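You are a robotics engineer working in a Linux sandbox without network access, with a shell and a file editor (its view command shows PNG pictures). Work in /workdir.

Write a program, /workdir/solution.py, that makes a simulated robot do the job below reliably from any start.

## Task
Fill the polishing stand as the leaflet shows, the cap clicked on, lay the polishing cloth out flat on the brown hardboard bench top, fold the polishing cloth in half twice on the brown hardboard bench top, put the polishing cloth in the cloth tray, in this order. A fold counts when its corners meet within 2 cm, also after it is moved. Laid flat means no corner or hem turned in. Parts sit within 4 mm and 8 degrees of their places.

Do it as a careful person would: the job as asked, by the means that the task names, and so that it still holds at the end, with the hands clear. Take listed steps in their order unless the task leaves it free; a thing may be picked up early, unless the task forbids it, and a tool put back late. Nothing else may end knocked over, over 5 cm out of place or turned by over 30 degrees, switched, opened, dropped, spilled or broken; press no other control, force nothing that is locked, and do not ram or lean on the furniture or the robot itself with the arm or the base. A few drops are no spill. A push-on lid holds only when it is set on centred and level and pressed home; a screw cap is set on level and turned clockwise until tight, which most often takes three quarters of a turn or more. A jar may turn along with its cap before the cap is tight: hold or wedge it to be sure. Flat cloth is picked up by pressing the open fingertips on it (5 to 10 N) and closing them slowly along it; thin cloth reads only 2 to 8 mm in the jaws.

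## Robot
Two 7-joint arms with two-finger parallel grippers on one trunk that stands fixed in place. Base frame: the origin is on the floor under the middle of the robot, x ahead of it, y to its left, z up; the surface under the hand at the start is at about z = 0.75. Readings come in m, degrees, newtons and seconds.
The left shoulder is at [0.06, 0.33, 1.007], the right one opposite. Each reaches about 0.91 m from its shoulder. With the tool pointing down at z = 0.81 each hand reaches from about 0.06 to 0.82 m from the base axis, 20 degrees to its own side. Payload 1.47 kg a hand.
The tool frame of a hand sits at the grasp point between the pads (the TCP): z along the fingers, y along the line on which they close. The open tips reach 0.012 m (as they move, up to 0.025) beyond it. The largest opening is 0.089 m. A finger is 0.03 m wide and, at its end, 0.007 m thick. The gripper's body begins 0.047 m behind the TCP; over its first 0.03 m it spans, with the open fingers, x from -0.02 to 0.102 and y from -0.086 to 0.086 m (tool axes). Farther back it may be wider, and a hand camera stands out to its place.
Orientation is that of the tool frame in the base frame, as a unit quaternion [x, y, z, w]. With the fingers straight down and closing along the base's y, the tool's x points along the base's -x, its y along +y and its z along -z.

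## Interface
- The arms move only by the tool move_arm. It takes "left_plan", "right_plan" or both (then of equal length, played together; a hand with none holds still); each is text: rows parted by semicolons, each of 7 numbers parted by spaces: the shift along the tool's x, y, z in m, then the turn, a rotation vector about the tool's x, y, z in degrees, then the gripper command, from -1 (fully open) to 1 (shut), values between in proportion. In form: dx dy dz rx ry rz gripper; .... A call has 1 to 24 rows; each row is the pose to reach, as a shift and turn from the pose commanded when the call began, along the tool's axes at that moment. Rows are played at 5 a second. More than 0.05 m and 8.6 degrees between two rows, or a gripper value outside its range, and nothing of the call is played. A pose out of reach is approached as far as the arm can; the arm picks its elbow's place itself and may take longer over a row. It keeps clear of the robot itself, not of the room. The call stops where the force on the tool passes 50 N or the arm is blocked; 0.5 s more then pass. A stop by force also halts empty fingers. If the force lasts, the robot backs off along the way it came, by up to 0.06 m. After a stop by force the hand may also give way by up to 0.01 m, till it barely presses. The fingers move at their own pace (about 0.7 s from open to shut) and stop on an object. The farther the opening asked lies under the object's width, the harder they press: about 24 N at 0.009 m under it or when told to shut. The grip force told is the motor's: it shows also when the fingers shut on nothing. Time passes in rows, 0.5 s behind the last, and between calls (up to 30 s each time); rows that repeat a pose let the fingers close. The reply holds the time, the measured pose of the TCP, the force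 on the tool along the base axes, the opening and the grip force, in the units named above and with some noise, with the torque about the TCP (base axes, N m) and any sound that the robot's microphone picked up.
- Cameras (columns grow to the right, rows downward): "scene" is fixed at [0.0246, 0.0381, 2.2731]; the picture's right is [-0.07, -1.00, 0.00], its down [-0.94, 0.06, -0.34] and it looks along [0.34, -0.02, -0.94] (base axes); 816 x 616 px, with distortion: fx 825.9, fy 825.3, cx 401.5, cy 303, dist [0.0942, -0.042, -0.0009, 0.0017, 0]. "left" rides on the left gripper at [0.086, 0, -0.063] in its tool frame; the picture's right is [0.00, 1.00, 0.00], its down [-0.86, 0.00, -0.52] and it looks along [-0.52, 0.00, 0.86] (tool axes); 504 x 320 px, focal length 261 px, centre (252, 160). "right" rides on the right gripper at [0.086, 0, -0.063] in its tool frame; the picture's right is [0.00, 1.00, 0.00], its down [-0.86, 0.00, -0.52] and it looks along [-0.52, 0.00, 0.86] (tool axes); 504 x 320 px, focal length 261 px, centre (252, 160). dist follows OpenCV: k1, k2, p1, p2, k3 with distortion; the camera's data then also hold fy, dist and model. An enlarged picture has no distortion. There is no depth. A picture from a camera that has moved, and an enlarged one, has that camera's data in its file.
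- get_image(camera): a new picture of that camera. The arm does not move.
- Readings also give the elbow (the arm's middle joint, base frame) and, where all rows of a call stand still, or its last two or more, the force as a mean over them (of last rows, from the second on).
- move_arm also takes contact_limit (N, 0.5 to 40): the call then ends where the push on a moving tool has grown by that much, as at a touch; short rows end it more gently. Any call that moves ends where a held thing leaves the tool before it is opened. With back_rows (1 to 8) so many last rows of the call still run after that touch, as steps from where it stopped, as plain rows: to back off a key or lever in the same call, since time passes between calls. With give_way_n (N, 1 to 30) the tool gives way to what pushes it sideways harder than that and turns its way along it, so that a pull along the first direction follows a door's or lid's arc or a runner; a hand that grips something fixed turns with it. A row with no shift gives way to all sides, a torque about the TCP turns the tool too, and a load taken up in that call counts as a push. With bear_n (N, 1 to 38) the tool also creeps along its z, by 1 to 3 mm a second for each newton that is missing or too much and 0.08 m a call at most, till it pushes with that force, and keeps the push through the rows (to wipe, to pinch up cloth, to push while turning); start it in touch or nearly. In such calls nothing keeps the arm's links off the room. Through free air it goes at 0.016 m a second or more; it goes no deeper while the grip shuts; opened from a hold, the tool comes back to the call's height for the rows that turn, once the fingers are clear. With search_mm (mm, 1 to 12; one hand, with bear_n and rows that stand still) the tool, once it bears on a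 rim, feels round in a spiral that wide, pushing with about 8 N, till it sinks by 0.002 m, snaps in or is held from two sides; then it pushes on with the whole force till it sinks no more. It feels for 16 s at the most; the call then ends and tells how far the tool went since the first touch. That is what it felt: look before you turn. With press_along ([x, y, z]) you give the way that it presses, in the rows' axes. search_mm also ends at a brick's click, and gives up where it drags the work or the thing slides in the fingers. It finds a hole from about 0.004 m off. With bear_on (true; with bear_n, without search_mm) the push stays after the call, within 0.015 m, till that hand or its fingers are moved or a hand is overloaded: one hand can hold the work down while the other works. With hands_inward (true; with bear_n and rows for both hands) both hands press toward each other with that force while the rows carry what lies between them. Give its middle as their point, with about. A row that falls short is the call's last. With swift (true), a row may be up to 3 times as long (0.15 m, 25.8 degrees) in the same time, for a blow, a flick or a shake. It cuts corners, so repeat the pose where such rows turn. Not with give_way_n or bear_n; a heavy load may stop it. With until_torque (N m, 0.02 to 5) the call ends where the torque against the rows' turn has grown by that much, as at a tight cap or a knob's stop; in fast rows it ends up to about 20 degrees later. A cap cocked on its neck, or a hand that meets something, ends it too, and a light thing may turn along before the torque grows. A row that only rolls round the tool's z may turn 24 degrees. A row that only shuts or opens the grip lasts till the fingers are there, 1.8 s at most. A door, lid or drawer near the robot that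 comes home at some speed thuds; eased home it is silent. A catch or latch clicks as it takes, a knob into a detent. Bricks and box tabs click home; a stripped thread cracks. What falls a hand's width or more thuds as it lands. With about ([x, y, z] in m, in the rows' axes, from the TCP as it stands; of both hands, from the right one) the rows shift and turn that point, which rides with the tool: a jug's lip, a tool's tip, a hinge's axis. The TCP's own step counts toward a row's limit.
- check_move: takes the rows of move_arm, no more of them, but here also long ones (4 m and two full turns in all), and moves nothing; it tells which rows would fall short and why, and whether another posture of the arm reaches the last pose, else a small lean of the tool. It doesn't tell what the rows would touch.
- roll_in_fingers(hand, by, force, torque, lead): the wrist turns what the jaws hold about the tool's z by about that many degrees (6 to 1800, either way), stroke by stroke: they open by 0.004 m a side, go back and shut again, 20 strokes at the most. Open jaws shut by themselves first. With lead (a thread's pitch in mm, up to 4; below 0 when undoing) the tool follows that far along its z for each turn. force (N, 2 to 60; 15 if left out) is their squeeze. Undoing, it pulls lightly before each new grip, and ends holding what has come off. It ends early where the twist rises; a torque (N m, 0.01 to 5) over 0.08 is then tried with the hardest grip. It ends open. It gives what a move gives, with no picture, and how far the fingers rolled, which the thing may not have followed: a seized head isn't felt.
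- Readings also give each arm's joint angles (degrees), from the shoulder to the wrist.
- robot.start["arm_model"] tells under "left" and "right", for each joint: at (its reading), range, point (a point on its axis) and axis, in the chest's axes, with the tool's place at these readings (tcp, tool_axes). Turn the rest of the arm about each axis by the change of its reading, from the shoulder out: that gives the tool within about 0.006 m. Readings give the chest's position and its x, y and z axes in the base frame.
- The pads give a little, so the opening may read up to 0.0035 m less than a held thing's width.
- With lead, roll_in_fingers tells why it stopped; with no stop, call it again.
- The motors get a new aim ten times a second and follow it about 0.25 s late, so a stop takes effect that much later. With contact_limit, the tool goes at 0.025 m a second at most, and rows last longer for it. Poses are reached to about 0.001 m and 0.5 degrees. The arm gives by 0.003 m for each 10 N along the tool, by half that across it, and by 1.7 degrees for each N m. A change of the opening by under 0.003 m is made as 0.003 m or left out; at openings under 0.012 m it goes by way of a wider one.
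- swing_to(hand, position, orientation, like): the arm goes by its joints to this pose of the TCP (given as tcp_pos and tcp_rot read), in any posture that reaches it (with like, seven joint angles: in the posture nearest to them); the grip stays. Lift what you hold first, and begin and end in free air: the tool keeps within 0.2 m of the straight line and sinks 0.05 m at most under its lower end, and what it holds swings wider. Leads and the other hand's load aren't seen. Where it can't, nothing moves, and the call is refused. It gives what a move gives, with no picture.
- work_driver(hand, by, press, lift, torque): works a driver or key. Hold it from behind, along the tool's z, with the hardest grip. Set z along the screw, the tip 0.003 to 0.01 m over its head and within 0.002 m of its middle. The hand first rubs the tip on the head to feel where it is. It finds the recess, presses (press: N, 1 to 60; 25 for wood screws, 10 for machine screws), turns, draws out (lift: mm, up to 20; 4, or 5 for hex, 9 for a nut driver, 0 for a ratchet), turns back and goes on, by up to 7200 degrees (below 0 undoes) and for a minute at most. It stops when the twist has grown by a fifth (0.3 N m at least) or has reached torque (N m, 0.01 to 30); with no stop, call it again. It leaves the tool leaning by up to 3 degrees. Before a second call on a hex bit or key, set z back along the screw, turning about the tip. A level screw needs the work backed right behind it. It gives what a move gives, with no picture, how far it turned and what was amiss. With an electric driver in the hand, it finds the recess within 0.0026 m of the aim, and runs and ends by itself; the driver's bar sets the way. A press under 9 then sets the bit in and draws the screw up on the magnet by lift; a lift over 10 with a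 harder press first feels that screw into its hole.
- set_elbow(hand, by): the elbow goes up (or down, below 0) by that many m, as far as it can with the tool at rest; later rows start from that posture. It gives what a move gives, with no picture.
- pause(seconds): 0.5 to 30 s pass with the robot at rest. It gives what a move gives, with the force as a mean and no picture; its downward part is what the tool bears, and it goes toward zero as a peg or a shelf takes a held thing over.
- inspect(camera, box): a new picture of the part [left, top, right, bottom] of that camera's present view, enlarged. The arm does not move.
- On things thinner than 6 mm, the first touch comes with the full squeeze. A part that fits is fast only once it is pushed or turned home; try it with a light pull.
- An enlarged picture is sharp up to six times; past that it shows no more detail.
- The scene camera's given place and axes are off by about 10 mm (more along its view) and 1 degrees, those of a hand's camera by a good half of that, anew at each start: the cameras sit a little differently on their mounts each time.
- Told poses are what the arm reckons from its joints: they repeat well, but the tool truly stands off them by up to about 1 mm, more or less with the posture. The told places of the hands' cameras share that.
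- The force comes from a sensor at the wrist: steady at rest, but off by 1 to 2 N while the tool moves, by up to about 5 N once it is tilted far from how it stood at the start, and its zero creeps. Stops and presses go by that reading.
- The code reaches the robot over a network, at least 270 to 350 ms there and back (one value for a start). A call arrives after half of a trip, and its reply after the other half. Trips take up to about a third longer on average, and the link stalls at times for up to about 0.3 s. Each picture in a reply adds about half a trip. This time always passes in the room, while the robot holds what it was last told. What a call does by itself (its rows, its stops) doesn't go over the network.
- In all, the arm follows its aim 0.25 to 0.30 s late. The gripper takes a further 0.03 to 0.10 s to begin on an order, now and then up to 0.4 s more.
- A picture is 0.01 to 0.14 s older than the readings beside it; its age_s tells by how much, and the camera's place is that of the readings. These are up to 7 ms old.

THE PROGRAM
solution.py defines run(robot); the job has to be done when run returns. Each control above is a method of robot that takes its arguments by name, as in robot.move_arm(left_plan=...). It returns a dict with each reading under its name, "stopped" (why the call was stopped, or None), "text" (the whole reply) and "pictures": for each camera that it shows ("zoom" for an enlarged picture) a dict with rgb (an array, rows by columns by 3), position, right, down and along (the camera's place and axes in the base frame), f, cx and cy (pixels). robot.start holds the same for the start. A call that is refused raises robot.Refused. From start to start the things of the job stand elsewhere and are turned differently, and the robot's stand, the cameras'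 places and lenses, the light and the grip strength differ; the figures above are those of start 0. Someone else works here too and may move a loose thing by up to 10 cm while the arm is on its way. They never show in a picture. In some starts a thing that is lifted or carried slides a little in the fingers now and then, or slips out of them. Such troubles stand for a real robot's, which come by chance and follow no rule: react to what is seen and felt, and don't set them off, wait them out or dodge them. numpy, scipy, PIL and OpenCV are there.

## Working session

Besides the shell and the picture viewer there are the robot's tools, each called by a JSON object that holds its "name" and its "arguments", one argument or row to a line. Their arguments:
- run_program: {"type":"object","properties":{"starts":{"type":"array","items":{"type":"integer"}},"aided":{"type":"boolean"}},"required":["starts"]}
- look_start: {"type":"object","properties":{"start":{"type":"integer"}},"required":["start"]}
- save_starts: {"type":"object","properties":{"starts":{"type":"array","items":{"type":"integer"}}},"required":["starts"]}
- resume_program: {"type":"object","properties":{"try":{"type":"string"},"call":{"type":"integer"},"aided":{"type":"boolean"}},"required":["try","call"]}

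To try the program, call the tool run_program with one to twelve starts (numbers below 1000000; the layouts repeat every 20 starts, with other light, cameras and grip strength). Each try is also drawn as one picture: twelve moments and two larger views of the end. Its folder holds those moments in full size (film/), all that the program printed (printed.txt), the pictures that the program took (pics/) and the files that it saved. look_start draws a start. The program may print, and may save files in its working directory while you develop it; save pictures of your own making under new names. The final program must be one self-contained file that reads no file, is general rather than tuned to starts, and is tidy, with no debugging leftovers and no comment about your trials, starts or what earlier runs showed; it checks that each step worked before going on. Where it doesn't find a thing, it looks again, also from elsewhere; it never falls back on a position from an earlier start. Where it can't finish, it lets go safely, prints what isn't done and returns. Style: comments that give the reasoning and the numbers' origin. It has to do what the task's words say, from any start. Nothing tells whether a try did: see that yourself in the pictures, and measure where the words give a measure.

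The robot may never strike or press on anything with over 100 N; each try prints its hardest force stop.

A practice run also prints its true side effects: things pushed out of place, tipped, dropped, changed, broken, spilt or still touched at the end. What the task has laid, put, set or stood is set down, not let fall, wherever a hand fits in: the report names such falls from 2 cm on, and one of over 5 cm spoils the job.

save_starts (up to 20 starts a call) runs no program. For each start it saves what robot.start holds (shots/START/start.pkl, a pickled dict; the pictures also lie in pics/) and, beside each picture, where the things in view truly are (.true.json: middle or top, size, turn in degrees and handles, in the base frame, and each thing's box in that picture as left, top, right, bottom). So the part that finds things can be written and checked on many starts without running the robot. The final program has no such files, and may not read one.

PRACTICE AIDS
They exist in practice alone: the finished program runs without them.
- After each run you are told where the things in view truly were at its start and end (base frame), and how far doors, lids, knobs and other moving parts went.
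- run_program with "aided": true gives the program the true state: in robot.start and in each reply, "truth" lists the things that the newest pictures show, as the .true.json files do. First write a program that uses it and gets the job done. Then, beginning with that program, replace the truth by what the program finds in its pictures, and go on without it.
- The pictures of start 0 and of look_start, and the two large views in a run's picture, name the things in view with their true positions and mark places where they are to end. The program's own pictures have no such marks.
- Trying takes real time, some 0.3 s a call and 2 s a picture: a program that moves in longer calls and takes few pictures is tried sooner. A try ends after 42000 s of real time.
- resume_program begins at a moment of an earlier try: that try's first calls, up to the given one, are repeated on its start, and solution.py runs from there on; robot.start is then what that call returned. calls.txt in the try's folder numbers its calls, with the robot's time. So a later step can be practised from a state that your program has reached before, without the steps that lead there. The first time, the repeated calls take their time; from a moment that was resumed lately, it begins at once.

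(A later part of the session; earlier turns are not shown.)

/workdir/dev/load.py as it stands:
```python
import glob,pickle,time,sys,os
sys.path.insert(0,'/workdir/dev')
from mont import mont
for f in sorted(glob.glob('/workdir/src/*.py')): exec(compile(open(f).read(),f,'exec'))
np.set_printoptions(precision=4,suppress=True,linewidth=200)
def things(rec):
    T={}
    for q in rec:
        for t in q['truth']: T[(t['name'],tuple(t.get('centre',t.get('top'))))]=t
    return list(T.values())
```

```bash
cd /workdir && cat src/10_motion.py
```

```text
import copy
import itertools
import math
import re
from functools import cached_property

import cv2
import numpy as np
from scipy import ndimage, optimize, spatial
from scipy.spatial.transform import Rotation

# ----------------------------------------------------------------------------
# Motion
# ----------------------------------------------------------------------------

OPEN = 0.089            # largest opening of a gripper, m
FINGER_HALF = 0.015     # half a finger's width
ROW_STEP = 0.048        # just under the 0.05 m that a row may travel
ROW_TURN = 8.3          # just under the 8.6 degrees that a row may turn
MAX_ROWS = 24
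CAMERA_LEAN = 31.1      # a hand camera looks this many degrees off the fingers
STRAIGHT = 40           # with the elbow bent by fewer degrees the arm is as good as straight
SHORT = "an arm fell short"
X, Y = np.eye(2)
UP = np.array([0.0, 0.0, 1.0])


class Trouble(Exception):
    """A step did not work; the message says which."""


def tip_reach(opening):
    """How far the fingertips stand beyond the TCP.

    The fingers ride on 0.055 m links, which gives the 0.012 m (open) to
    0.025 m that the robot's description states.
    """
    return math.sqrt(0.055 ** 2 - (opening / 2 - 0.009) ** 2) - 0.030


def finger_boxes(opening):
    """The fingers as boxes (low, high) in the tool frame, measured from a side view.

    A finger is 0.007 m thick over its last 0.011 m and 0.012 m up to 0.04 m
    from its tip; above that its links flare outward.
    """
    tip, half, boxes = tip_reach(opening), opening / 2, []
    for low, high, inner, outer in ((0.0, 0.011, 0.0, 0.007), (0.011, 0.040, 0.0, 0.012),
                                    (0.040, 0.047, -0.004, 0.021), (0.047, 0.054, -0.008, 0.033),
                                    (0.054, 0.075, -0.008, 0.048)):
        for side in (-1, 1):
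            y = sorted((side * (half + inner), side * (half + outer)))
            boxes.append(([-0.016, y[0], tip - high], [0.016, y[1], tip - low]))
    return boxes


def hand_boxes(opening):
    """Fingers with their links, palm, camera and wrist as boxes, from the description and side views."""
    links = min(opening / 2 + 0.048, 0.086)
    return finger_boxes(opening) + [([-0.022, -links, -0.11], [0.022, links, -0.05]),
                                    ([-0.02, -0.05, -0.077], [0.05, 0.05, -0.047]),
                                    ([0.05, -0.045, -0.115], [0.105, 0.045, -0.047]),
                                    ([-0.05, -0.055, -0.25], [0.055, 0.055, -0.077])]


def clearance(boxes, p, R, points):
    """The least distance from boxes that ride with the tool to points in the room."""
    local = (points - p) @ R
    local = local[np.abs(local[:, :2]).max(axis=1) < 0.14]
    if not len(local):
        return 0.03
    return min(np.linalg.norm(np.maximum(np.maximum(low - local, local - high), 0), axis=1).min()
               for low, high in boxes)


def lowest(boxes, p, R):
    """The height of the lowest corner of boxes that ride with the tool."""
    return p[2] + min(np.minimum(R[2] * low, R[2] * high).sum() for low, high in boxes)


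def box_corners(low, high):
    return np.array(list(itertools.product(*zip(low, high))), float)


def wrap(angle, period=360.0):
    """The equivalent of an angle in degrees that lies nearest to zero."""
    return (angle + period / 2) % period - period / 2


def heading(v):
    return math.degrees(math.atan2(v[1], v[0]))


def direction(angle):
    return np.array([math.cos(math.radians(angle)), math.sin(math.radians(angle))])


def left_of(v):
    return np.array([-v[1], v[0]])


def spun(v, angle):
    return v[0] * direction(angle) + v[1] * direction(angle + 90)


def at(xy, z):
    return np.array([xy[0], xy[1], z], float)


def unit(v):
    return np.asarray(v, float) / max(np.linalg.norm(v), 1e-12)


def turn(axis, degrees):
    return Rotation.from_rotvec(unit(axis) * math.radians(degrees)).as_matrix()


def tool(yaw, pitch=0.0, roll=0.0):
    """Tool axes with the fingers down and the camera on the side `yaw`.

    A positive pitch swings the fingertips toward the camera's side, so that
    the camera looks straight down at CAMERA_LEAN; roll swings them along y.
    """
    c, s = direction(yaw)
    down = np.array([[c, s, 0.0], [s, -c, 0.0], [0.0, 0.0, -1.0]])
    return down @ turn([0, 1, 0], pitch) @ turn([1, 0, 0], roll)


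def frame(p, R=None):
    T = np.eye(4)
    T[:3, 3] = p
    if R is not None:
        T[:3, :3] = R
    return T


def split(T):
    return T[:3, 3], T[:3, :3]


def moved(T, points):
    return np.asarray(points, float) @ T[:3, :3].T + T[:3, 3]


def rotvec(matrix):
    return np.degrees(Rotation.from_matrix(matrix).as_rotvec())


class Arm:
    """What is known of one arm: its last readings and its kinematics."""

    def __init__(self, name, model, chest):
        self.name = name
        self.model = model
        self.chest = chest
        self.shoulder = (chest + model["point"][0])[:2]
        self.limits = np.array(model["range"])
        self.grip = OPEN                   # the opening last asked for
        self.mount = np.zeros(6)           # correction of the camera's told pose
        self.bench = None                  # the bench's colour in this camera

    def read(self, reply):
        key = self.name + "_"
        if key + "tcp_pos" not in reply:
            return
        self.p = np.array(reply[key + "tcp_pos"], float)
        self.R = Rotation.from_quat(reply[key + "tcp_rot"]).as_matrix()
        self.force = np.array(reply[key + "wrist_force"], float)
        self.torque = np.array(reply[key + "wrist_torque"], float)
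        self.width = float(reply[key + "width"])
        self.joints = np.array(reply[key + "joint angles"], float)

    @property
    def pose(self):
        return frame(self.p, self.R)

    @property
    def tip(self):
        return self.p + tip_reach(self.width) * self.R[:, 2]

    def azimuth(self, xy):
        return heading(np.asarray(xy)[:2] - self.shoulder)

    def twist(self, p, R):
        """How far the camera's side is turned from the outward direction; the last joint ends near 180."""
        return wrap(heading(R[:, 0]) - self.azimuth(p))

    def reaches(self, p, R):
        return abs(self.twist(p, R)) < 150 and self.posture(p, R) is not None

    def drawn_in(self, p, R):
        """A place on the way, drawn toward the shoulder if need be: high up the arm reaches less far."""
        out = at(p[:2] - self.shoulder, 0)
        while np.linalg.norm(out) > 0.5 and not self.bends(at(self.shoulder, p[2]) + out, R):
            out -= 0.01 * unit(out)
        return at(self.shoulder, p[2]) + out if np.linalg.norm(out) > 0.5 else p

    def bends(self, p, R):
        """Whether a pose is reached with some bend left in the elbow."""
        q = self.posture(p, R)
        return q is not None and q[3] > STRAIGHT

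    def leaning(self, tip, R, opening=0.0, most=60):
        """The pose that brings the fingertips to `tip`, leaning from R no more than reach calls for."""
        axis = at(direction(self.azimuth(tip) - 90), 0)
        sense = 1 if np.linalg.norm(tip[:2] - self.shoulder) > 0.4 else -1
        for lean in range(0, most + 1, 3):
            axes = turn(axis, sense * lean) @ R
            p = tip - tip_reach(opening) * axes[:, 2]
            if self.bends(p, axes):
                break
        return p, axes

    def spheres(self, p, R, opening):
        """Middles and radii of spheres that cover the arm and hand at a pose; None if it is out of reach."""
        q = self.posture(p, R)
        if q is None:
            return None
        _, _, points, axes = self.forward(q)
        shoulder, elbow, wrist = points[1], points[3], points[4]
        forearm = wrist + axes[4] * ((elbow - wrist) @ axes[4])
        hand = moved(frame(p, R), [[0, 0, -0.25], [0, 0, -0.07], [0.05, 0, -0.09], [0.086, 0, -0.07],
                                   [0, opening / 2 + 0.02, -0.045], [0, -opening / 2 - 0.02, -0.045],
                                   [0, opening / 2, 0], [0, -opening / 2, 0]])
        links = ((shoulder, elbow, 0.07), (forearm, wrist, 0.055), (wrist, hand[0], 0.055), (hand[0], hand[1], 0.047),
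                 (hand[2], hand[3], 0.033), (hand[4], hand[5], 0.028), (hand[6], hand[7], 0.019))
        return np.concatenate([np.c_[np.linspace(a, b, 8), np.full(8, radius)] for a, b, radius in links])

    def passes(self, p, R, points):
        """Whether a pose is in reach with the arm's links clear of some points."""
        if not self.reaches(p, R):
            return False
        links = self.spheres(p, R, OPEN)[:24]
        return (spatial.distance.cdist(links[:, :3], points[::7]) - links[:, 3:]).min(initial=1.0) > 0.015

    def route(self, p, R, spacing=0.09, least=1):
        """Poses on the way to a goal that neither wind up the wrist nor graze the shoulder."""
        twists = self.twist(self.p, self.R), self.twist(p, R)
        leans = [turn(UP, -heading(axes[:, 0])) @ axes for axes in (self.R, R)]
        lean = Rotation.from_matrix(leans[0].T @ leans[1]).as_rotvec()
        # Six degrees of turn count like 0.01 m of way.
        turning = abs(twists[1] - twists[0]) + np.degrees(np.linalg.norm(lean))
        count = max(least, math.ceil(max(np.linalg.norm(p - self.p), turning / 600) / spacing))
        nearest = min(0.24, *(np.linalg.norm(end[:2] - self.shoulder) for end in (self.p, p)))
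        poses = []
        for s in np.arange(1, count + 1) / count:
            place = self.p + s * (p - self.p)
            out = place[:2] - self.shoulder
            place[:2] = self.shoulder + unit(out) * max(np.linalg.norm(out), nearest)
            yaw = self.azimuth(place) + twists[0] + s * (twists[1] - twists[0])
            poses.append((place, turn(UP, yaw) @ leans[0] @ Rotation.from_rotvec(s * lean).as_matrix()))
        return poses

    def forward(self, joints):
        """Tool place and axes, and each joint's point and axis, at these angles."""
        R, t, points, axes = np.eye(3), np.zeros(3), [], []
        for q, q0, point, axis in zip(joints, self.model["at"], self.model["point"], self.model["axis"]):
            points.append(R @ point + t + self.chest)
            axes.append(R @ unit(axis))
            step = turn(axis, q - q0)
            t = t + R @ (point - step @ point)
            R = R @ step
        return (R @ self.model["tcp"] + t + self.chest, R @ np.array(self.model["tool_axes"]).T,
                np.array(points), np.array(axes))

    def posture(self, p, R):
        """Joint angles for a pose with the elbow above the arm's plane, or None."""
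        sense = np.sign(self.model["axis"][0][2])
        azimuth = self.azimuth(p)
        q = np.array([sense * azimuth, 5.0, 0.0, 100.0, 0.0, 75.0,
                      sense * wrap(azimuth - heading(R[:, 0] + 1e-3 * R[:, 2]))])
        free = [0, 1, 3, 4, 5, 6]
        for _ in range(60):
            place, axes_now, points, axes = self.forward(q)
            error = np.r_[p - place, 0.3 * np.radians(rotvec(R @ axes_now.T))]
            if np.linalg.norm(error) < 1e-3:
                inside = np.all((q > self.limits[:, 0] + 3) & (q < self.limits[:, 1] - 3))
                return q if inside else None
            J = np.vstack([np.cross(axes, place - points).T, 0.3 * axes.T])[:, free]
            step = np.degrees(np.linalg.solve(J.T @ J + 1e-4 * np.eye(6), J.T @ error))
            q[free] += step / max(1.0, np.abs(step).max() / 20)
        return None


class Rig:
    """The robot, with moves given as poses in the base frame."""

    def __init__(self, robot):
        self.robot = robot
        start = robot.start
        chest = np.array(start["chest position"], float)
        self.left = Arm("left", start["arm_model"]["left"], chest)
        self.right = Arm("right", start["arm_model"]["right"], chest)
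        self.arms = (self.left, self.right)
        self.snapped = False               # whether something has been heard to snap home
        self.note(start)

    def note(self, reply):
        self.reply = reply
        self.snapped |= "snap" in str(reply.get("heard"))
        for arm in self.arms:
            arm.read(reply)
        return reply

    def other(self, arm):
        return self.right if arm is self.left else self.left

    def play(self, plans, **options):
        """Play {arm: [(place, axes, opening), ...]} row by row.

        Returns why it stopped, if it did, and the number of rows behind it.
        """
        count = len(next(iter(plans.values())))
        for first in range(0, count, MAX_ROWS):
            texts, done = {}, min(first + MAX_ROWS, count)
            for arm, rows in plans.items():
                texts[arm.name + "_plan"] = "; ".join(
                    " ".join("%.5f" % x for x in (*arm.R.T @ (p - arm.p), *rotvec(arm.R.T @ R), 1 - 2 * opening / OPEN))
                    for p, R, opening in rows[first:done])
            try:
                stop = self.note(self.robot.move_arm(**texts, **options))["stopped"]
            except self.robot.Refused:
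                return SHORT, first
            # A hand that bears on something finds its own height.
            astray = max(np.linalg.norm((rows[done - 1][0] - arm.p)[:2 if "bear_n" in options else 3])
                         for arm, rows in plans.items())
            if not stop and astray > 0.012:
                log("   SHORT %.3f" % astray, [l for l in self.reply["text"].split("\n") if "row" in l])  #D
                stop = SHORT
            row = re.search(r"row (\d+)", self.reply["text"]) if stop else None
            done = min(first + int(row.group(1)), done) if row else done
            for arm, rows in plans.items():
                arm.grip = rows[done - 1][2]
            if stop:
                return stop, done
        return None, count

    def rows(self, paths, step):
        """Cut {arm: [(place, axes, opening), ...]} into rows, the arms in step; None keeps what went before."""
        last = {arm: (arm.p, arm.R, arm.grip) for arm in paths}
        plans = {arm: [] for arm in paths}
        for k in range(max(len(path) for path in paths.values())):
            goal, rows = {}, 1
            for arm, path in paths.items():
                point = path[k] if k < len(path) else (None, None, None)
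                goal[arm] = [old if new is None else new for old, new in zip(last[arm], point)]
                rows = max(rows, math.ceil(np.linalg.norm(goal[arm][0] - last[arm][0]) / min(step, ROW_STEP) - 1e-6),
                           math.ceil(np.linalg.norm(rotvec(last[arm][1].T @ goal[arm][1])) / (ROW_TURN - 1)))
            for arm in paths:
                (p0, R0, w0), (p1, R1, w1) = last[arm], goal[arm]
                swing = Rotation.from_matrix(R0.T @ R1).as_rotvec()
                for s in np.arange(1, rows + 1) / rows:
                    plans[arm].append((p0 + s * (p1 - p0), R0 @ Rotation.from_rotvec(s * swing).as_matrix(),
                                       w0 + s * (w1 - w0)))
                last[arm] = goal[arm]
        return plans

    def follow(self, paths, step=0.04, onward=False, **options):
        """Move along paths; returns why that ended early, if it did.

        `step` is the length of a row, so five times it is the speed. An arm that
        has fallen behind is sent on from where it is. Cloth that settles in the
        fingers stops the robot as if it had lost its load; `onward` goes on after that too.
        """
        for _ in range(5):
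            plans = self.rows(paths, step)
            stop, done = self.play(plans, **options)
            if not (stop == SHORT or onward and "left the tool" in (stop or "")):
                break
            paths = {arm: rows[min(done, len(rows) - 1):] for arm, rows in plans.items()}
        return stop

    def stay(self, arms, rows, **options):
        return self.follow({arm: [(None, None, None)] * rows for arm in arms}, **options)

    def go(self, arm, p=None, R=None, width=None, step=0.04, **options):
        return self.follow({arm: [(p, R, width)]}, step, **options)

    def travel(self, goals, height=0.0, step=0.04):
        """Rise to `height` if lower, cross over and come down to {arm: (place, axes, opening)}.

        Returns what went amiss, if anything.
        """
        count = max(len(arm.route(p, R)) for arm, (p, R, _) in goals.items())
        paths = {}
        for arm, (p, R, width) in goals.items():
            top = max(height, min(arm.p[2], p[2]))
            paths[arm] = [(arm.drawn_in(at(place, max(place[2], top)), axes), axes, width if k else None)
                          for k, (place, axes) in enumerate([(arm.p, arm.R)] + arm.route(p, R, least=count))]
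            paths[arm].append((p, None, None))
        stop = self.follow(paths, step)
        # Where an arm lags or has been loaded, a second, short move takes up the rest.
        if not stop and any(np.linalg.norm(arm.p - goal[0]) > 0.002 for arm, goal in goals.items()):
            stop = self.follow({arm: [goal] for arm, goal in goals.items()}, step)
        return stop

    def set_grip(self, arm, width, rows=1, **options):
        widths = np.linspace(arm.grip, width, rows + 1)[1:]
        return self.follow({arm: [(None, None, w) for w in widths]}, **options)

    def swing(self, arm, p, R):
        """Go by the joints into the plain elbow-up posture; False if the robot refuses."""
        like = arm.posture(p, R)
        if like is None:
            return False
        try:
            self.note(self.robot.swing_to(hand=arm.name, position=[float(x) for x in p],
                                          orientation=[float(x) for x in Rotation.from_matrix(R).as_quat()],
                                          like=[float(x) for x in like]))
        except self.robot.Refused:
            return False
        return True

    def unwind(self, arm):
        """Rows let the elbow wander; once it is far round, swing back to the plain posture up high."""
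        if abs(arm.joints[2]) > 75 or abs(arm.joints[4]) > 120:
            xy = arm.shoulder + [0.36, 0.0]
            self.travel({arm: (at(xy, 1.08), arm.R, None)}, 1.08)
            self.swing(arm, at(xy, 1.09), tool(0))

    def park(self, arm):
        """Hold a hand high up before its shoulder, out of the other's way."""
        p = at(arm.shoulder * [1, 1.35] + [0.32, 0.0], 1.08)
        if self.travel({arm: (p, tool(0), OPEN)}, p[2], ROW_STEP):
            self.swing(arm, p, tool(0))

    def views_from(self, arm, poses, height):
        views = []
        for p, R in poses:
            self.travel({arm: (p, R, OPEN)}, height, ROW_STEP)
            views.append(self.look(arm))
        return views

    def pause(self, seconds=0.5):
        self.note(self.robot.pause(seconds=seconds))

    def look(self, arm):
        picture = self.robot.get_image(camera=arm.name)["pictures"][arm.name]
        view = View(picture, arm.mount, arm.width, arm.bench)
        if arm.bench is None:
            arm.bench = view.bench
        return view
```

```bash
cd /workdir && cat src/20_camera.py; cat exp/lib3.py exp/w2.py exp/c1.py
```

```text
# ----------------------------------------------------------------------------
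# Pictures
# ----------------------------------------------------------------------------


# The hand camera in the tool frame, from the robot's description: its place,
# and its right, down and along axes as columns.
CAMERA_PLACE = np.array([0.0865, 0.0, -0.0633])
CAMERA_AXES = np.array([[0.0, -0.856, -0.517], [1.0, 0.0, 0.0], [0.0, -0.517, 0.856]])


class View:
    """A hand camera's picture.

    `mount` corrects the camera's told pose: a shift in m and a rotation
    vector in radians, both along the camera's own axes. `bench` is the
    bench's colour as this camera showed it before, if known.
    """

    def __init__(self, picture, mount=np.zeros(6), opening=OPEN, bench=None):
        self.rgb = np.ascontiguousarray(picture["rgb"], np.uint8)
        self.f, self.centre = float(picture["f"]), np.array([picture["cx"], picture["cy"]], float)
        self.told_place = np.array(picture["position"], float)
        axes = np.array([picture["right"], picture["down"], picture["along"]], float).T
        self.told_axes = Rotation.from_matrix(axes).as_matrix()
        R = Rotation.from_matrix(self.told_axes @ CAMERA_AXES.T).as_matrix()
        self.tool = frame(self.told_place - R @ CAMERA_PLACE, R)
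        self.opening, self.masks = opening, {}
        self.bench = bench_colour(self.rgb, bench)
        self.correct(mount)

    @cached_property
    def tone(self):
        """Log ratios of red and of blue to green, and log green, each less the bench's.

        Measured against the bench they hardly change with exposure or colour cast.
        """
        rgb = cv2.GaussianBlur(self.rgb.astype(np.float32), (0, 0), 0.7)
        r, g, b = cv2.split(np.log((rgb + 6) / (self.bench + 6)))
        return np.dstack([r - g, b - g, g])

    def mask(self, colour):
        if colour not in self.masks:
            self.masks[colour] = self.classify(colour)
        return self.masks[colour]

    def classify(self, colour):
        """1.0 where the picture has this colour; the bounds lie between the things' measured tones."""
        r, b, g = cv2.split(self.tone)
        yellowness = -(r + b)
        # In full sun red and green clip, and yellow shows only as a lack of blue.
        lit = self.rgb[..., :2].min(axis=2).astype(np.float32)
        pale = (lit > 240) * np.clip((lit - self.rgb[..., 2] - 12) / 30, 0, 1)
        rules = {
            "bench": lambda: (np.hypot(r - 0.03, b + 0.02) < 0.14) & (yellowness < 0.1) & (g > -0.9) & (g < 0.3),
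            "brown": lambda: (r > 0.11 - 0.1 * np.minimum(g, 0)) & (b > -0.11 - 0.85 * r),
            "white": lambda: (r < -0.12) & (b > 0.02) & (b < 0.36) & (yellowness < 0.2) & (g > -0.3),
            "shaded white": lambda: (r < -0.1) & (b > -0.1) & (b < 0.36) & (yellowness < 0.25) & (g > -0.6),
            "green": lambda: (r < -0.52) & (b < 0.08),
            "blue": lambda: (r < -0.5) & (b > 0.22) & (yellowness > 0.03),
            "navy": lambda: (b > 0.33) & (yellowness < 0.03),
            "yellow": lambda: np.maximum((yellowness > 0.33) & (r > np.interp(g, [-0.3, 0], [-0.3, -0.42])), pale),
            "wood": lambda: (yellowness > 0.1) & (yellowness < 0.36) & (b < 0.07),
            "grey": lambda: (r < -0.15) & (b > 0.12) & (np.abs(yellowness) < 0.15) & (g < 0.25),
        }
        return rules[colour]().astype(np.float32)

    @cached_property
    def clear(self):
        """1.0 where the hand's own fingers do not hide the scene."""
        clear = np.ones(self.rgb.shape[:2], np.float32)
        for low, high in finger_boxes(self.opening):
            self.fill(clear, moved(self.tool, box_corners(low, high)), 0.0)
        return cv2.erode(clear, np.ones((5, 5), np.uint8))

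    def without(self, things):
        """A copy in which all that these things cover counts as unseen."""
        view = copy.copy(self)
        view.clear = self.clear.copy()
        for thing in things:
            if np.all((moved(thing.T, thing.shape.points) - self.place) @ self.axes[:, 2] > 0.01):
                view.clear *= 1 - cv2.dilate(thing.shape.silhouette(self, thing.T), np.ones((3, 3), np.uint8))
        return view

    def besides(self, colour):
        """A copy in which all of a colour counts as unseen."""
        view = copy.copy(self)
        view.clear = self.clear * (1 - cv2.dilate(self.mask(colour), np.ones((3, 3), np.uint8)))
        return view

    def fill(self, image, points, value):
        """Paint the convex outline of points in space."""
        pixels = np.clip(self.project(points), -5000, 5000)
        cv2.fillConvexPoly(image, cv2.convexHull(np.round(pixels * 8).astype(np.int32)), value, shift=3)
        return image

    def correct(self, mount):
        self.place = self.told_place + self.told_axes @ mount[:3]
        self.axes = self.told_axes @ Rotation.from_rotvec(mount[3:6]).as_matrix()

    def project(self, points):
        """Pixel indices of points; the told centre counts from the first pixel's corner."""
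        local = (np.asarray(points, float) - self.place) @ self.axes
        return self.f * local[..., :2] / np.maximum(local[..., 2:], 1e-4) + self.centre - 0.5

    def rays(self, pixels):
        flat = (np.asarray(pixels, float) + 0.5 - self.centre) / self.f
        return np.concatenate([flat, np.ones_like(flat[..., :1])], -1) @ self.axes.T

    def on_plane(self, pixels, z):
        rays = self.rays(pixels)
        return self.place + rays * ((z - self.place[2]) / np.minimum(rays[..., 2:], -1e-3))

    def sees(self, points, margin=2):
        """Which points are in the picture and not behind a finger."""
        uv = self.project(points)
        rows, columns = self.rgb.shape[:2]
        inside = ((uv[..., 0] >= margin) & (uv[..., 0] <= columns - 1 - margin)
                  & (uv[..., 1] >= margin) & (uv[..., 1] <= rows - 1 - margin))
        u, v = np.moveaxis(np.where(inside[..., None], uv, 0).round().astype(int), -1, 0)
        return inside & (self.clear[v, u] > 0)

    def sample(self, image, points):
        """Values of `image` where a 2-D array of points appears."""
        uv = self.project(points).astype(np.float32)
        return cv2.remap(image, uv[..., 0], uv[..., 1], cv2.INTER_LINEAR, borderMode=cv2.BORDER_CONSTANT)


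class Chart:
    """A raster on a level plane: rows run along the base's x, columns along y."""

    def __init__(self, low, high, cell):
        self.low, self.cell = np.array(low, float), cell
        self.shape = tuple(np.ceil((np.array(high) - self.low) / cell).astype(int) + 1)

    def points(self, z):
        i, j = np.indices(self.shape)
        return np.stack([self.low[0] + i * self.cell, self.low[1] + j * self.cell, np.full(self.shape, z)], -1)

    def place(self, pixels):
        """Base x, y of OpenCV's (column, row) pairs."""
        return self.low + np.asarray(pixels, float)[..., ::-1] * self.cell

    def pixel(self, xy):
        return ((np.asarray(xy, float)[..., :2] - self.low) / self.cell)[..., ::-1]

    def lookup(self, image, xy):
        index = self.pixel(xy)[..., ::-1]
        return ndimage.map_coordinates(image, np.moveaxis(index, -1, 0), order=1, mode="nearest")


def camera_pose(place, yaw, pitch=CAMERA_LEAN):
    """The tool pose that puts the hand's camera at `place`."""
    R = tool(yaw, pitch)
    return np.asarray(place, float) - R @ CAMERA_PLACE, R


def aimed_pose(target, yaw, pitch, distance):
    """The tool pose from which the hand's camera looks straight at `target`."""
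    return camera_pose(target - distance * tool(yaw, pitch) @ CAMERA_AXES[:, 2], yaw, pitch)


def bench_colour(image, known=None):
    """The bench's colour in a picture: the commonest reddish brown, or the one like `known`."""
    rgb = image[::4, ::4].reshape(-1, 3).astype(np.float32) + 1
    red, blue = np.log(rgb[:, 0] / rgb[:, 1]), np.log(rgb[:, 2] / rgb[:, 1])
    brown = (red > 0.15) & (red < 0.6) & (blue > -0.5) & (blue < 0.0) & (rgb[:, 1] > 45)
    if known is not None:
        # The wood and the cloth are yellower than the bench at any exposure.
        brown &= np.abs(red + blue - math.log(known[0] * known[2] / known[1] ** 2)) < 0.07
    if brown.sum() < 100:
        return np.array([175.0, 125.0, 100.0], np.float32) if known is None else known
    for _ in range(3):
        near = np.hypot(red - np.median(red[brown]), blue - np.median(blue[brown])) < 0.12
        brown = brown & near if (brown & near).any() else brown
    return np.median(rgb[brown], axis=0)


def bench_grain(view, chart, z):
    """The bench's mottling laid out on the chart, and where it is to be trusted."""
    tone = view.tone
    plain = cv2.erode(view.mask("bench"), np.ones((5, 5), np.uint8))
    points = chart.points(z)
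    weight = (view.sample(plain, points) > 0.99).astype(np.float32)
    grey = view.sample(np.ascontiguousarray(tone[..., 2] + 0.3 * (tone[..., 0] + tone[..., 1])), points)

    def smooth(sigma):
        return (cv2.GaussianBlur(grey * weight, (0, 0), sigma)
                / np.maximum(cv2.GaussianBlur(weight, (0, 0), sigma), 1e-3))

    # Shadows move with the arm. Their edges are far stronger than the grain.
    grain = smooth(1.0) - smooth(4.0)
    strong = np.abs(grain) > 5 * np.median(np.abs(grain[weight > 0])) + 0.01 if weight.any() else weight > 0
    weight *= 1 - cv2.dilate(strong.astype(np.uint8), np.ones((7, 7), np.uint8))
    return grain * weight, weight


def grain_matches(views, z, reach):
    """Pixels of pairs of views that show the same spot of the bench."""
    middle = np.mean([v.on_plane(v.centre, z)[:2] for v in views], axis=0)
    chart = Chart(middle - 0.3, middle + 0.3, 0.0015)
    grains = [bench_grain(v, chart, z) for v in views]
    half, matches = 18, []
    grid = range(half + reach, min(chart.shape) - half - reach, 26)
    for a in range(len(views)):
        for b in range(a + 1, len(views)):
            spots = []
            for i in grid:
                for j in grid:
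                    patch = np.s_[i - half:i + half + 1, j - half:j + half + 1]
                    if min(grains[a][1][patch].mean(), grains[b][1][patch].mean()) < 0.8:
                        continue
                    around = grains[b][0][i - half - reach:i + half + reach + 1, j - half - reach:j + half + reach + 1]
                    score = cv2.matchTemplate(around, grains[a][0][patch], cv2.TM_CCOEFF_NORMED)
                    _, best, _, (x, y) = cv2.minMaxLoc(score)
                    if best > 0.5 and 0 < x < 2 * reach and 0 < y < 2 * reach:
                        spots.append([[j, i], [j + x - reach + peak_shift(*score[y, x - 1:x + 2]),
                                               i + y - reach + peak_shift(*score[y - 1:y + 2, x])]])
            if spots:
                xy = chart.place(spots)
                points = np.dstack([xy, np.full(xy.shape[:2], z)])
                matches.append((a, b, views[a].project(points[:, 0]), views[b].project(points[:, 1])))
    return matches


def peak_shift(before, best, after):
    """Where a parabola through three samples peaks, from the middle one."""
    return 0.5 * (before - after) / min(before - 2 * best + after, -1e-9)


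def fit_mount(views, z, doubt=0.01):
    """The camera's error of mounting and the bench's height, from views turned every way.

    With the right figures, all views put a spot of the bench at one place.
    Returns them with the number of matches that agree within a millimetre.
    `doubt` is by how much the given height may be off.
    """
    x, agreed = np.zeros(7), 0
    # The shift and the turn are what the robot's description allows for.
    expected = np.r_[[0.005] * 3, [0.01] * 3, doubt]

    def misfit(x, matches):
        for v in views:
            v.correct(x)
        return np.concatenate([(views[a].on_plane(p, z + x[6]) - views[b].on_plane(q, z + x[6]))[:, :2]
                               for a, b, p, q in matches])

    for reach, scale in ((14, 0.002), (4, 0.0006)):
        matches = grain_matches(views, z + x[6], reach)
        if not matches:
            break
        x = optimize.least_squares(lambda x: np.r_[misfit(x, matches).ravel() / scale, x / expected],
                                   x, loss="cauchy", x_scale=expected).x
        agreed = int((np.linalg.norm(misfit(x, matches), axis=1) < 0.001).sum())
    return x[:6], z + x[6], agreed


def polyline(corners, spacing, closed=True):
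    """Points along straight edges, clear of the corners, and their directions."""
    corners = np.asarray(corners, float)
    points, tangents = [], []
    for a, b in zip(corners, np.roll(corners, -1, axis=0) if closed else corners[1:]):
        count = max(1, round(np.linalg.norm(b - a) / spacing))
        points.append(a + np.outer((np.arange(count) + 0.5) / count, b - a))
        tangents.append(np.tile(unit(b - a), (count, 1)))
    return np.concatenate(points), np.concatenate(tangents)


def circle(xy, radius, z, count=24):
    angle = np.arange(count) * 2 * np.pi / count
    return np.c_[xy[0] + radius * np.cos(angle), xy[1] + radius * np.sin(angle), np.full(count, z)]


def rectangle(xy, half_x, half_y, z):
    return np.array([[xy[0] + a * half_x, xy[1] + b * half_y, z] for a, b in ((-1, -1), (1, -1), (1, 1), (-1, 1))])


def join(edges):
    return tuple(np.concatenate(column) for column in zip(*edges))


def find_edges(view, points, tangents, reach):
    """The strongest step of colour within `reach` m across each point of a model's edge.

    Returns where it lies, the direction across it, and its strength.
    """
    pixels = view.project(points)
    along = view.project(points + 1e-4 * tangents) - pixels
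    across = along[:, ::-1] * [1, -1] / np.maximum(np.linalg.norm(along, axis=1, keepdims=True), 1e-9)
    span = max(2.0, reach * view.f / np.median((points - view.place) @ view.axes[:, 2]))
    steps = np.arange(-math.ceil(2 * span) - 3, math.ceil(2 * span) + 4) / 2
    uv = (pixels[:, None] + steps[None, :, None] * across[:, None]).astype(np.float32)
    image = cv2.GaussianBlur(view.rgb.astype(np.float32), (0, 0), 0.7)
    profile = cv2.remap(image, uv[..., 0], uv[..., 1], cv2.INTER_LINEAR, borderMode=cv2.BORDER_REPLICATE)
    slope, steps = np.linalg.norm(profile[:, 4:] - profile[:, :-4], axis=2), steps[2:-2]
    peak = (slope[:, 1:-1] >= slope[:, :-2]) & (slope[:, 1:-1] > slope[:, 2:])
    merit = peak * np.sqrt(slope[:, 1:-1]) * np.exp(-0.5 * (steps[1:-1] / span) ** 2)
    row, k = np.arange(len(points)), merit.argmax(axis=1) + 1
    before, best, after = slope[row, k - 1], slope[row, k], slope[row, k + 1]
    offset = steps[k] + 0.25 * (before - after) / np.minimum(before - 2 * best + after, -1e-6)
    strength = np.where(peak[row, k - 1], best, 0.0)
    return pixels + np.where(strength > 0, offset, 0.0)[:, None] * across, across, strength
def clear_parts(rig,kit):
    """experiment only: move the parts near the cloth to the far left"""
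    L=rig.left; z=kit.z; s=kit.stand.T[:2,3]; b=s+[0.065,-0.335]; filler=Filler(kit)
    P=sorted([t for t in kit.loose if t.T[1,3]-b[1]<0.27],key=lambda t:-t.shape.height)
    for t in P:
        g=filler.plain_grasp(t) if kit.stands(t) else filler.righting_grasp(t)
        if g is None: continue
        p,R=split(t.T@g.pose); opening=g.opening
        free=[b+[x,y] for y in np.arange(0.58,0.3,-0.02) for x in np.arange(-0.1,-0.31,-0.02)]
        free=[q for q in free if min(np.linalg.norm(q-o.T[:2,3]) for o in kit.loose)>0.075 and np.linalg.norm(kit.stand.cloud[:,:2]-q,axis=1).min()>0.06 and np.linalg.norm(q-L.shoulder)>0.27]
        q=free[0] if free else b+[0.15,0.6]
        rig.travel({L:(p+0.06*UP,R,opening)},z+0.15,0.048); rig.go(L,p,step=0.01); rig.set_grip(L,0)
        d=at(q-t.T[:2,3],0); R2=R if L.reaches(p+d,R) else tool(0)
        rig.travel({L:(p+d+0.04*UP,R2,None)},z+0.17,0.048); rig.go(L,p+d+0.002*UP,step=0.008); rig.set_grip(L,t.shape.width+0.012)
        rig.go(L,at(L.p,z+0.16),step=0.03); t.T=frame(d)@t.T
    log('cleared',len(P),rig.reply['clock'])
class Watch:
    n=0; tag='heap'; C=None; open=0
def true_cloth():
    c=[t for q in REC[-2:] for t in q['truth'] if t['name']=='polishing cloth']
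    return c[0] if c else None
def watch(s,o):
    REC[-1]['tag']=Watch.tag; REC[-1]['site']=s.site; REC[-1]['z']=s.z; Watch.n+=1; c=true_cloth()
    ch=Chart(o.middle-0.23,o.middle+0.23,0.001); v=o.views[-1]; pts=ch.points(s.z+0.002)
    im=v.sample(v.rgb,pts)[...,::-1].copy()
    cv2.polylines(im,[ch.pixel(o.points).round().astype(np.int32)],True,(255,0,0),1)
    F=lambda a:' '.join('%.0f'%(1000*x) for x in a)
    if o.share>0.05:
        for k in o.corners: cv2.circle(im,tuple(ch.pixel(k.xy).astype(int).tolist()),7,(0,0,255),2 if k.flaw<1.6 else 1)
        log('LOOK',Watch.tag,'t=%.0f n=%d r=%.0f'%(s.rig.reply['clock'],s.rig.robot.n,(time.time()-T0)/60),'area %.3f'%(o.area/SIDE**2),'sides',F(o.sides),'diag',F(o.diagonals),'box',F(o.axes(X)[2:]),'wav',F([o.waviness]),'whole',o.whole,'flat',o.is_flat(0.007),'flaws',*['%.1f'%k.flaw for k in o.corners if k.flaw<3])
    if c:
        C=np.array(c['own_corners']); Watch.C=C; D=lambda i,j:np.linalg.norm(C[i]-C[j]); Watch.open=c['lies_open']
        for q in C: cv2.circle(im,tuple(ch.pixel(q).astype(int).tolist()),3,(0,160,0),-1)
        log('  TRUE open',c['lies_open'],'top %.0f'%(1000*c['top_z']-750),'sides',F([D(i,(i+1)%4) for i in range(4)]),'diag',F([D(0,2),D(1,3)]),'at',((C-at(o.middle,0.75))*1000).round().astype(int).tolist())
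    cv2.imwrite('top_%02d_%s.png'%(Watch.n,Watch.tag),im[::-1,::-1]); dump('rec',REC); Watch.tag='again'
    return o
T0=time.time()
_look=Workplace.look; _lat=Workplace.look_at_tray
Workplace.look=lambda s,*a:watch(s,_look(s,*a))
def watched_tray(s):
    o=_lat(s)
    if Watch.tag=='stow': watch(s,o); log('  beyond tray %.1f'%(1000*s.beyond_tray(o.points).max()))
    return o
Workplace.look_at_tray=watched_tray
def tagged(cls,name):
    f=getattr(cls,name)
    def g(s,*a,**k):
        Watch.tag=name; return f(s,*a,**k)
    setattr(cls,name,g)
for _c,_n in((Spreader,'spread'),(Spreader,'gather'),(Spreader,'pull'),(Spreader,'brush'),(Workplace,'swivel'),(Folder,'drape'),(Folder,'carry'),(Stower,'stow')): tagged(_c,_n)
SHOTS=[]
def snap(rig,arm,tag):
    im=rig.robot.inspect(camera=arm.name,box=[152,160,352,315])['pictures']['zoom']['rgb']
    cv2.imwrite('z_%02d_%02d_%s.png'%(Watch.n,len(SHOTS),tag),cv2.resize(np.ascontiguousarray(im[...,::-1]),(360,279),interpolation=cv2.INTER_AREA)); SHOTS.append(tag)
def cloth_only(rig):
    rig.swing(rig.right,np.array([0.35,-0.35,1.10]),tool(0,0))
    bench=Bench(); kit=Kit(rig,bench); kit.begin(); clear_parts(rig,kit)
    c=Workplace(rig,bench,kit.stand,np.concatenate([kit.stand.cloud,moved(kit.stand.T@frame(at(RING,0.02)),BOTTLE.cloud),bench.leaflet]))
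    c.begin(); return c
class Late(Exception): pass
class Limit: minutes=55
_play=Rig.play
def timed_play(s,*a,**k):
    if time.time()-T0>60*Limit.minutes and not Limit.busy: raise Late()
    return _play(s,*a,**k)
Limit.busy=False
Rig.play=timed_play
def true_parts(tag):
    seen={}
    for q in REC[-10:]:
        for t in q['truth']:
            if any(w in t['name'] for w in('bar','wheel','alloy','cap')): seen[t['name'],tuple(t['centre'])]=t
    log('  TRUTH',tag,[(t['name'][-5:],t['centre'],t.get('tilt')) for t in seen.values() if t.get('tilt',0)>3 or t['foot_top_z'][0]<0.756])
def sabotage(kind,share):
    low=Filler.low_way; left=[1]
    def low_way(s,thing,hold,p,R):
        keep=Filler.skirting
        if left and kind in thing.shape.name: Filler.skirting=lambda s,w,p:w
        rows=low(s,thing,hold,p,R); Filler.skirting=keep
        if left and kind in thing.shape.name:
            left.pop(); k=max(2,int(share*len(rows))); log('  SABOTAGE',thing.shape.name,k,len(rows),rows[k-1][0])
            rows=rows[:k]+[(a,b,thing.shape.width+0.012) for a,b,_ in rows[k:k+3]]
        return rows
    Filler.low_way=low_way
def busy(cls,name):
    f=getattr(cls,name)
    def g(s,*a,**k):
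        Limit.busy=True
        try: return f(s,*a,**k)
        finally: Limit.busy=False
    setattr(cls,name,g)
for _c,_n in((Spreader,'spread'),(Spreader,'gather'),(Workplace,'swivel'),(Folder,'drape'),(Folder,'carry'),(Stower,'stow')): busy(_c,_n)
def hems(c,o,tag):
    """enlarged views of the folded cloth from both cameras, with the truth"""
    rig=c.rig; out=[]
    for a in rig.arms:
        v=o.views[rig.arms.index(a)]; uv=v.project([at(p,c.z) for p in o.box]); lo,hi=uv.min(0)-8,uv.max(0)+8
        pic=rig.robot.inspect(camera=a.name,box=[int(max(0,lo[0])),int(max(0,lo[1])),int(min(503,hi[0])),int(min(319,hi[1]))])['pictures']['zoom']
        out.append(dict(pic=pic,mount=a.mount,bench=a.bench))
    dump('hem_%02d_%s'%(Watch.n,tag),dict(views=out,z=c.z,C=Watch.C,box=o.box,points=o.points))
_watch=watch
def watch(s,o):
    tag=Watch.tag; _watch(s,o)
    if Watch.C is not None and tag in('fold','swivel','stow'):
        D=np.sort(spatial.distance.pdist(Watch.C))*1000
        log('  GAPS',tag,'half',o.is_folded(1),'quarter',o.is_folded(2),D.round())
        if tag!='stow' and o.share<0.62: hems(s,o,tag)
    return o
def run(robot):
    import traceback
    n=start_no(robot); job=Job(record(robot)); rig=job.rig; kits=[]
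    _b=Kit.begin
    def begin(s): kits.append(s); _b(s)
    Kit.begin=begin
    _s=Kit.survey
    def survey(s,turned):
        log('SURVEY t=%.0f'%rig.reply['clock']); _s(s,turned); true_parts('survey'); dump('rec',REC)
    Kit.survey=survey
    if n in SAB: sabotage(*SAB[n])
    try:
        try:
            job.fill_stand(); log('FILLED t=%.0f r=%.0f'%(rig.reply['clock'],(time.time()-T0)/60))
        except Exception:
            log(traceback.format_exc()); Limit.minutes=70
            rig.set_grip(rig.left,min(OPEN,rig.left.width+0.02)); rig.go(rig.left,at(rig.left.p,0.95),step=0.02); clear_parts(rig,kits[0])
        dump('rec',REC); Limit.minutes=LIMIT
        job.do_cloth(kits[0]); log('DONE')
    except Exception:
        log(traceback.format_exc())
    Limit.minutes=999; job.clear_hands()
    log('end',job.done,rig.reply['clock'],'cpu %.0f real %.0f'%(time.process_time(),(time.time()-T0)/60)); dump('rec',REC)
LIMIT=75
SAB={}
class Late(Exception): pass
LIMIT=85
def hems(c,o,tag):
    rig=c.rig; out=[]
    for a in rig.arms:
        v=o.views[rig.arms.index(a)]; uv=v.project([at(p,c.z) for p in o.box]); lo,hi=uv.min(0)-8,uv.max(0)+8
        pic=rig.robot.inspect(camera=a.name,box=[int(max(0,lo[0])),int(max(0,lo[1])),int(min(503,hi[0])),int(min(319,hi[1]))])['pictures']['zoom']
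        out.append(dict(pic=pic,mount=a.mount,bench=a.bench))
    dump('hem_%02d_%s'%(Watch.n,tag),dict(views=out,z=c.z,C=Watch.C,box=o.box,points=o.points))
_watch=watch
def watch(s,o):
    tag=Watch.tag; _watch(s,o); Watch.o=o
    if Watch.C is not None and tag in('drape','carry','swivel','stow') and o.share<0.62:
        D=np.sort(spatial.distance.pdist(Watch.C))*1000; Watch.gap=D[-1]
        log('  GAPS',tag,'#%d'%Watch.n,'half',o.is_folded(1),'quarter',o.is_folded(2),D.round(),'xy',np.sort(spatial.distance.pdist(Watch.C[:,:2])*1000).round())
        if tag in('drape','carry'): hems(s,o,tag)
    if (time.time()-T0)/60>LIMIT and tag not in('drape','carry','stow'): raise Late()
    return o
def fold_spy(s,tag,arm,o,goal,ahead):
    Watch.w.append('%s %.1f'%(tag,1000*arm.width))
    if tag in('lift','last'):
        r=s.rig.robot.get_image(camera=arm.name); t=truth(r,'polishing cloth')
        if t:
            C=np.array(t[0]['own_corners']); A=np.array([ahead,left_of(ahead)])
            log('   T',tag,'w %.1f'%(1000*arm.width),'tip',np.round(1000*A@(arm.tip[:2]-goal)),np.c_[1000*(C[:,:2]-goal)@A.T,1000*C[:,2]-750].round().astype(int).tolist())
        cv2.imwrite('z_%02d_%s.png'%(Watch.n+1,tag),r['pictures'][arm.name]['rgb'][...,::-1])
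Folder.spy=fold_spy
def run(robot):
    import traceback
    n=start_no(robot); rig=Rig(record(robot)); stowed=False; loose=None
    try:
        c=cloth_only(rig); sp,f,st=Spreader(c),Folder(c),Stower(c)
        for cycle in range(20):
            t=rig.reply['clock']; k=Watch.n
            o=sp.flatten(loose); log('FLAT cycle',cycle,'steps',Watch.n-k,'took %.0f'%(rig.reply['clock']-t),'call',rig.robot.n)
            skew=f.skew(o); C0=Watch.C.copy(); o=f.once(o); loose=-X
            if not o: log('RESULT drape failed'); continue
            C=Watch.C; m,crease,_,_=o.axes(X); order=np.argsort(C0[:,0]); top,bottom=order[:2],order[2:]
            out=[1000*((C[bottom,:2]@v).max()-(C[top,:2]@v).max()) for v in(left_of(crease),-left_of(crease))]
            sense=-1 if out[0]>out[1] else 1
            SQUEEZES[:]=[0.0] if max(out)>6 or (n+cycle)%2 else [0.008,PAIR_OPENING,0.0]
            Watch.w=[]; call=rig.robot.n; r=f.again(o,sense)
            log('RESULT skew %.1f out L%.0f R%.0f sense %d squeezes %d'%(1000*skew,*out,sense,len(SQUEEZES)//2+1),*Watch.w,'GAP %.0f'%Watch.gap,'ok',bool(r),'#%d'%Watch.n,'call',call)
            loose=-r[1] if r else unit(sense*Y-X)
            if r and Watch.gap<22 and not stowed:
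                stowed=True; log('STOWED',st.put_away(*r),'GAP %.0f'%Watch.gap); loose=None
    except Exception:
        log(traceback.format_exc())
    log('end',rig.reply['clock'],'cpu %.0f real %.0f'%(time.process_time(),(time.time()-T0)/60)); dump('rec',REC)
```

```bash
cd /workdir && for d in runs/099_start*; do echo "== $d"; grep -E "RESULT|STOWED" $d/printed.txt | cut -c1-150; done; cat dev/seq.py; cat dev/hem.py; cat dev/debug.py
```

```text
== runs/099_start120
== runs/099_start121
== runs/099_start122
== runs/099_start128
== runs/099_start129
== runs/099_start133
== runs/099_start134
== runs/099_start135
== runs/099_start136
== runs/099_start137
== runs/099_start138
== runs/099_start139
import sys,re,glob
for a in sys.argv[2:]:
    f=glob.glob('/workdir/runs/%s_start%s/log.txt'%(sys.argv[1],a))[0]; out=[]; n=0; act=''
    for l in open(f):
        if l.startswith('LOOK'): p=l.split(); tag=p[1]; n+=1; share=float(p[6]); flat='F' if 'flat True' in l else ''
        elif l.startswith('  spread sense'): p=l.split(); act='%s%s%s'%('+' if p[2]=='1' else '-','e' if p[8]=='1' else '','s' if p[6]=='1' else '')
        elif 'failed' in l: act+='X'
        elif 'no way to spread' in l: act='!'
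        elif l.startswith('  TRUE'):
            C=eval(l[l.index('at [[')+3:]); out.append('%d:%s%s %.0f%s[%s]'%(n,tag[:2],act,100*share,flat,' '.join(str(c[2]) for c in C))); act=''
        elif l.startswith('RESULT'): out.append('\n   ')
    print(a,' '.join(out))
"""montage of the enlarged views kept by hems: hem.py out cols px files"""
import sys,pickle
exec(open('/workdir/dev/load.py').read())
out,cols,px=sys.argv[1],int(sys.argv[2]),int(sys.argv[3]); ims=[]
for f in sys.argv[4:]:
    d=pickle.load(open(f,'rb')); e=d['views'][int(os.environ.get('V',0))]; v=View(e['pic'],e['mount'],0.089,e['bench'])
    m=d['box'].mean(0); h=np.array([0.105,0.175 if 'drape' in f else 0.105]); ch=Chart(m-h,m+h,0.21/px); pts=ch.points(d['z']+0.004)
    im=v.sample(v.rgb,pts)[...,::-1].copy()
    for q in d['C']: cv2.circle(im,tuple(ch.pixel(q[:2]).round().astype(int).tolist()),2,(255,0,0),-1)
    D=np.sort(spatial.distance.pdist(d['C']))*1000
    im=np.ascontiguousarray(im[::-1,::-1]); cv2.putText(im,f.split('start')[1].replace('.pkl','').replace('/hem','')[:6]+' G%.0f'%D[1 if 'drape' in f else -1],(2,12),0,0.45,(255,255,255),1)
    cv2.putText(im,' '.join('%.0f'%(1000*q[2]-750) for q in d['C']),(2,px-4),0,0.4,(255,255,255),1); ims.append(im[:px,:int(px*h[1]/h[0])])
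while len(ims)%cols: ims.append(np.zeros_like(ims[0]))
cv2.imwrite(out,np.vstack([np.hstack(ims[i:i+cols]) for i in range(0,len(ims),cols)]))
import pickle, os, time
np.set_printoptions(precision=4, suppress=True, linewidth=200)
def dump(name, obj):
    pickle.dump(obj, open(name + '.pkl', 'wb'))
def truth(reply, name):
    return [t for t in reply.get('truth', []) if t['name'] == name]
def show(arm, tag=''):
    print(tag, arm.name, 'p', arm.p, 'yaw %.1f' % heading(arm.R[:, 0]), 'z', arm.R[:, 2], 'w %.4f' % arm.width, 'F', arm.force, 'q', arm.joints)
class Timed:
    def __init__(s, robot): s.r=robot; s.start=robot.start; s.Refused=robot.Refused; s.log=[]; s.clock=0
    def __getattr__(s, n):
        f=getattr(s.r,n)
        def g(**k):
            t=time.time(); r=f(**k); c=r.get('clock',s.clock)
            s.log.append((n,round(time.time()-t,1),round(c-s.clock,1))); s.clock=c
            return r
        return g
_log = open('log.txt', 'w')
def log(*a):
    print(*a, file=_log); _log.flush()
def show(arm, tag=''):
    log(tag, arm.name, 'p', arm.p, 'yaw %.1f' % heading(arm.R[:, 0]), 'w %.4f' % arm.width, 'F', arm.force, 'q', arm.joints.round().astype(int))
def resume_start(robot):
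    """a resumed program's start lacks the arm model"""
    if 'arm_model' not in robot.start:
        robot.start['arm_model'] = pickle.load(open('/workdir/shots/0/start.pkl', 'rb'))['arm_model']
        if 'left_tcp_pos' not in robot.start:
            robot.start.update(robot.pause(seconds=0.5))
def cloth_truth(robot, tag, camera='scene'):
    r = robot.get_image(camera=camera); c = truth(r, 'polishing cloth')
    if c: log(tag, 'own', c[0]['own_corners'], 'open', c[0]['lies_open'], 'top', c[0]['top_z'], {k:v for k,v in c[0].items() if k not in ('own_corners','lies_open','top_z','name','corners')})
    return (c[0] if c else None), r

REC=[]
def record(robot):
    """keep every picture with the truth beside it; log stops"""
    look, play = Rig.look, Rig.play
    class Tap:
        def __init__(s): s.start=robot.start; s.Refused=robot.Refused; s.n=0; s.last=None
        def __getattr__(s, name):
            f=getattr(robot,name)
            def g(**k):
                try: r=f(**k)
                except robot.Refused as e:
                    log('   REFUSED',name,e); raise
                s.n+=1; s.last=r
                if r.get('stopped') and 'contact_limit' not in k and 'search_mm' not in k: log('   STOP call',s.n,r['stopped'][:110])
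                if 'heard' in r.get('text',''): log('   HEARD call',s.n,r.get('heard'),[l for l in r['text'].split('\n') if 'heard' in l])
                return r
            return g
    tap=Tap()
    def look2(rig, arm):
        v=look(rig,arm); r=tap.last
        REC.append(dict(n=tap.n,arm=arm.name,pic=r['pictures'][arm.name],w=arm.width,truth=r.get('truth',[]),mount=arm.mount.copy(),bench=arm.bench))
        return v
    Rig.look=look2
    return tap

START_NO={(0.444, 0.3534): 0, (0.4466, 0.2643): 1, (0.3981, 0.3147): 2, (0.4156, 0.4625): 3, (0.2696, 0.6718): 4, (0.382, 0.2616): 5, (0.3504, 0.4794): 6, (0.4366, 0.459): 7, (0.3668, 0.4252): 8, (0.4635, 0.4424): 9, (0.4086, 0.2178): 10, (0.3868, 0.2539): 11, (0.4096, 0.4556): 12, (0.3576, 0.2939): 13, (0.3585, 0.293): 14, (0.4745, 0.3374): 15, (0.4254, 0.4139): 16, (0.4508, 0.2736): 17, (0.4539, 0.4523): 18, (0.3817, 0.262): 19}
KNOWN={9: ([0.0035, -0.0018, 0.0229, -0.0064, 0.0025, -0.0015], [0.0024, 0.0001, 0.0194, -0.0029, 0.0046, 0.0081], [0.5843, 0.4941, 0.7499]), 8: ([0.0027, -0.0024, 0.0037, 0.0023, -0.0011, -0.0001], [0.0043, 0.0018, 0.005, -0.0115, 0.0068, 0.0024], [0.635, 0.5453, 0.7493]), 7: ([-0.0069, 0.0035, -0.004, -0.0045, -0.0096, 0.0035], [-0.0011, -0.0082, -0.0055, 0.008, -0.0088, 0.0033], [0.5349, 0.5437, 0.7496]), 1: ([0.0038, -0.0044, 0.0007, -0.0043, 0.0072, 0.0057], [0.0012, -0.0053, 0.0081, 0.0004, 0.0001, -0.0174], [0.5834, 0.3451, 0.7503]), 0: ([0.0001, 0.004, -0.0035, -0.0121, 0.0007, -0.0014], [-0.0038, 0.0015, 0.0036, 0.0011, -0.0076, 0.0024], [0.5847, 0.3448, 0.7503]), 5: ([-0.0018, -0.0022, 0.0058, 0.0114, 0.0087, 0.0011], [-0.0042, 0.0005, 0.0047, 0.002, 0.0036, 0.0105], [0.5856, 0.3452, 0.7506]), 2: ([0.0001, -0.0001, 0.0092, 0.0046, -0.0127, -0.0071], [0.0027, 0.0049, 0.0024, -0.0055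, -0.0057, 0.003], [0.5341, 0.3951, 0.7504]), 11: ([0.0013, -0.001, 0.0083, 0.0016, -0.0007, -0.0066], [0.0041, -0.0022, -0.0041, -0.0076, -0.0023, 0.0016], [0.634, 0.3455, 0.7501]), 4: ([-0.0006, 0.0042, 0.0036, 0.0008, 0.0077, 0.0074], [-0.0035, -0.0016, -0.002, -0.001, -0.0031, 0.0107], [0.6362, 0.394, 0.7498]), 10: ([-0.0005, 0.0011, 0.0034, 0.0008, -0.006, -0.0057], [-0.0009, 0.0022, 0.0077, 0.0023, 0.0063, 0.0046], [0.6351, 0.3458, 0.7503]), 6: ([0.0034, -0.003, -0.0003, 0.0078, 0.011, -0.0148], [-0.0006, -0.0074, 0.0115, -0.0095, -0.0021, -0.0025], [0.6358, 0.5457, 0.7504]), 12: ([0.0015, 0.0035, 0.0174, -0.0057, 0.0011, 0.0021], [-0.0002, -0.001, -0.0016, -0.0039, 0.0112, -0.0158], [0.5848, 0.4443, 0.7506])}
def start_no(robot):
    p=np.array(robot.start['left_tcp_pos'][:2]); return min(START_NO.items(),key=lambda e:np.linalg.norm(p-e[0]))[1]
```

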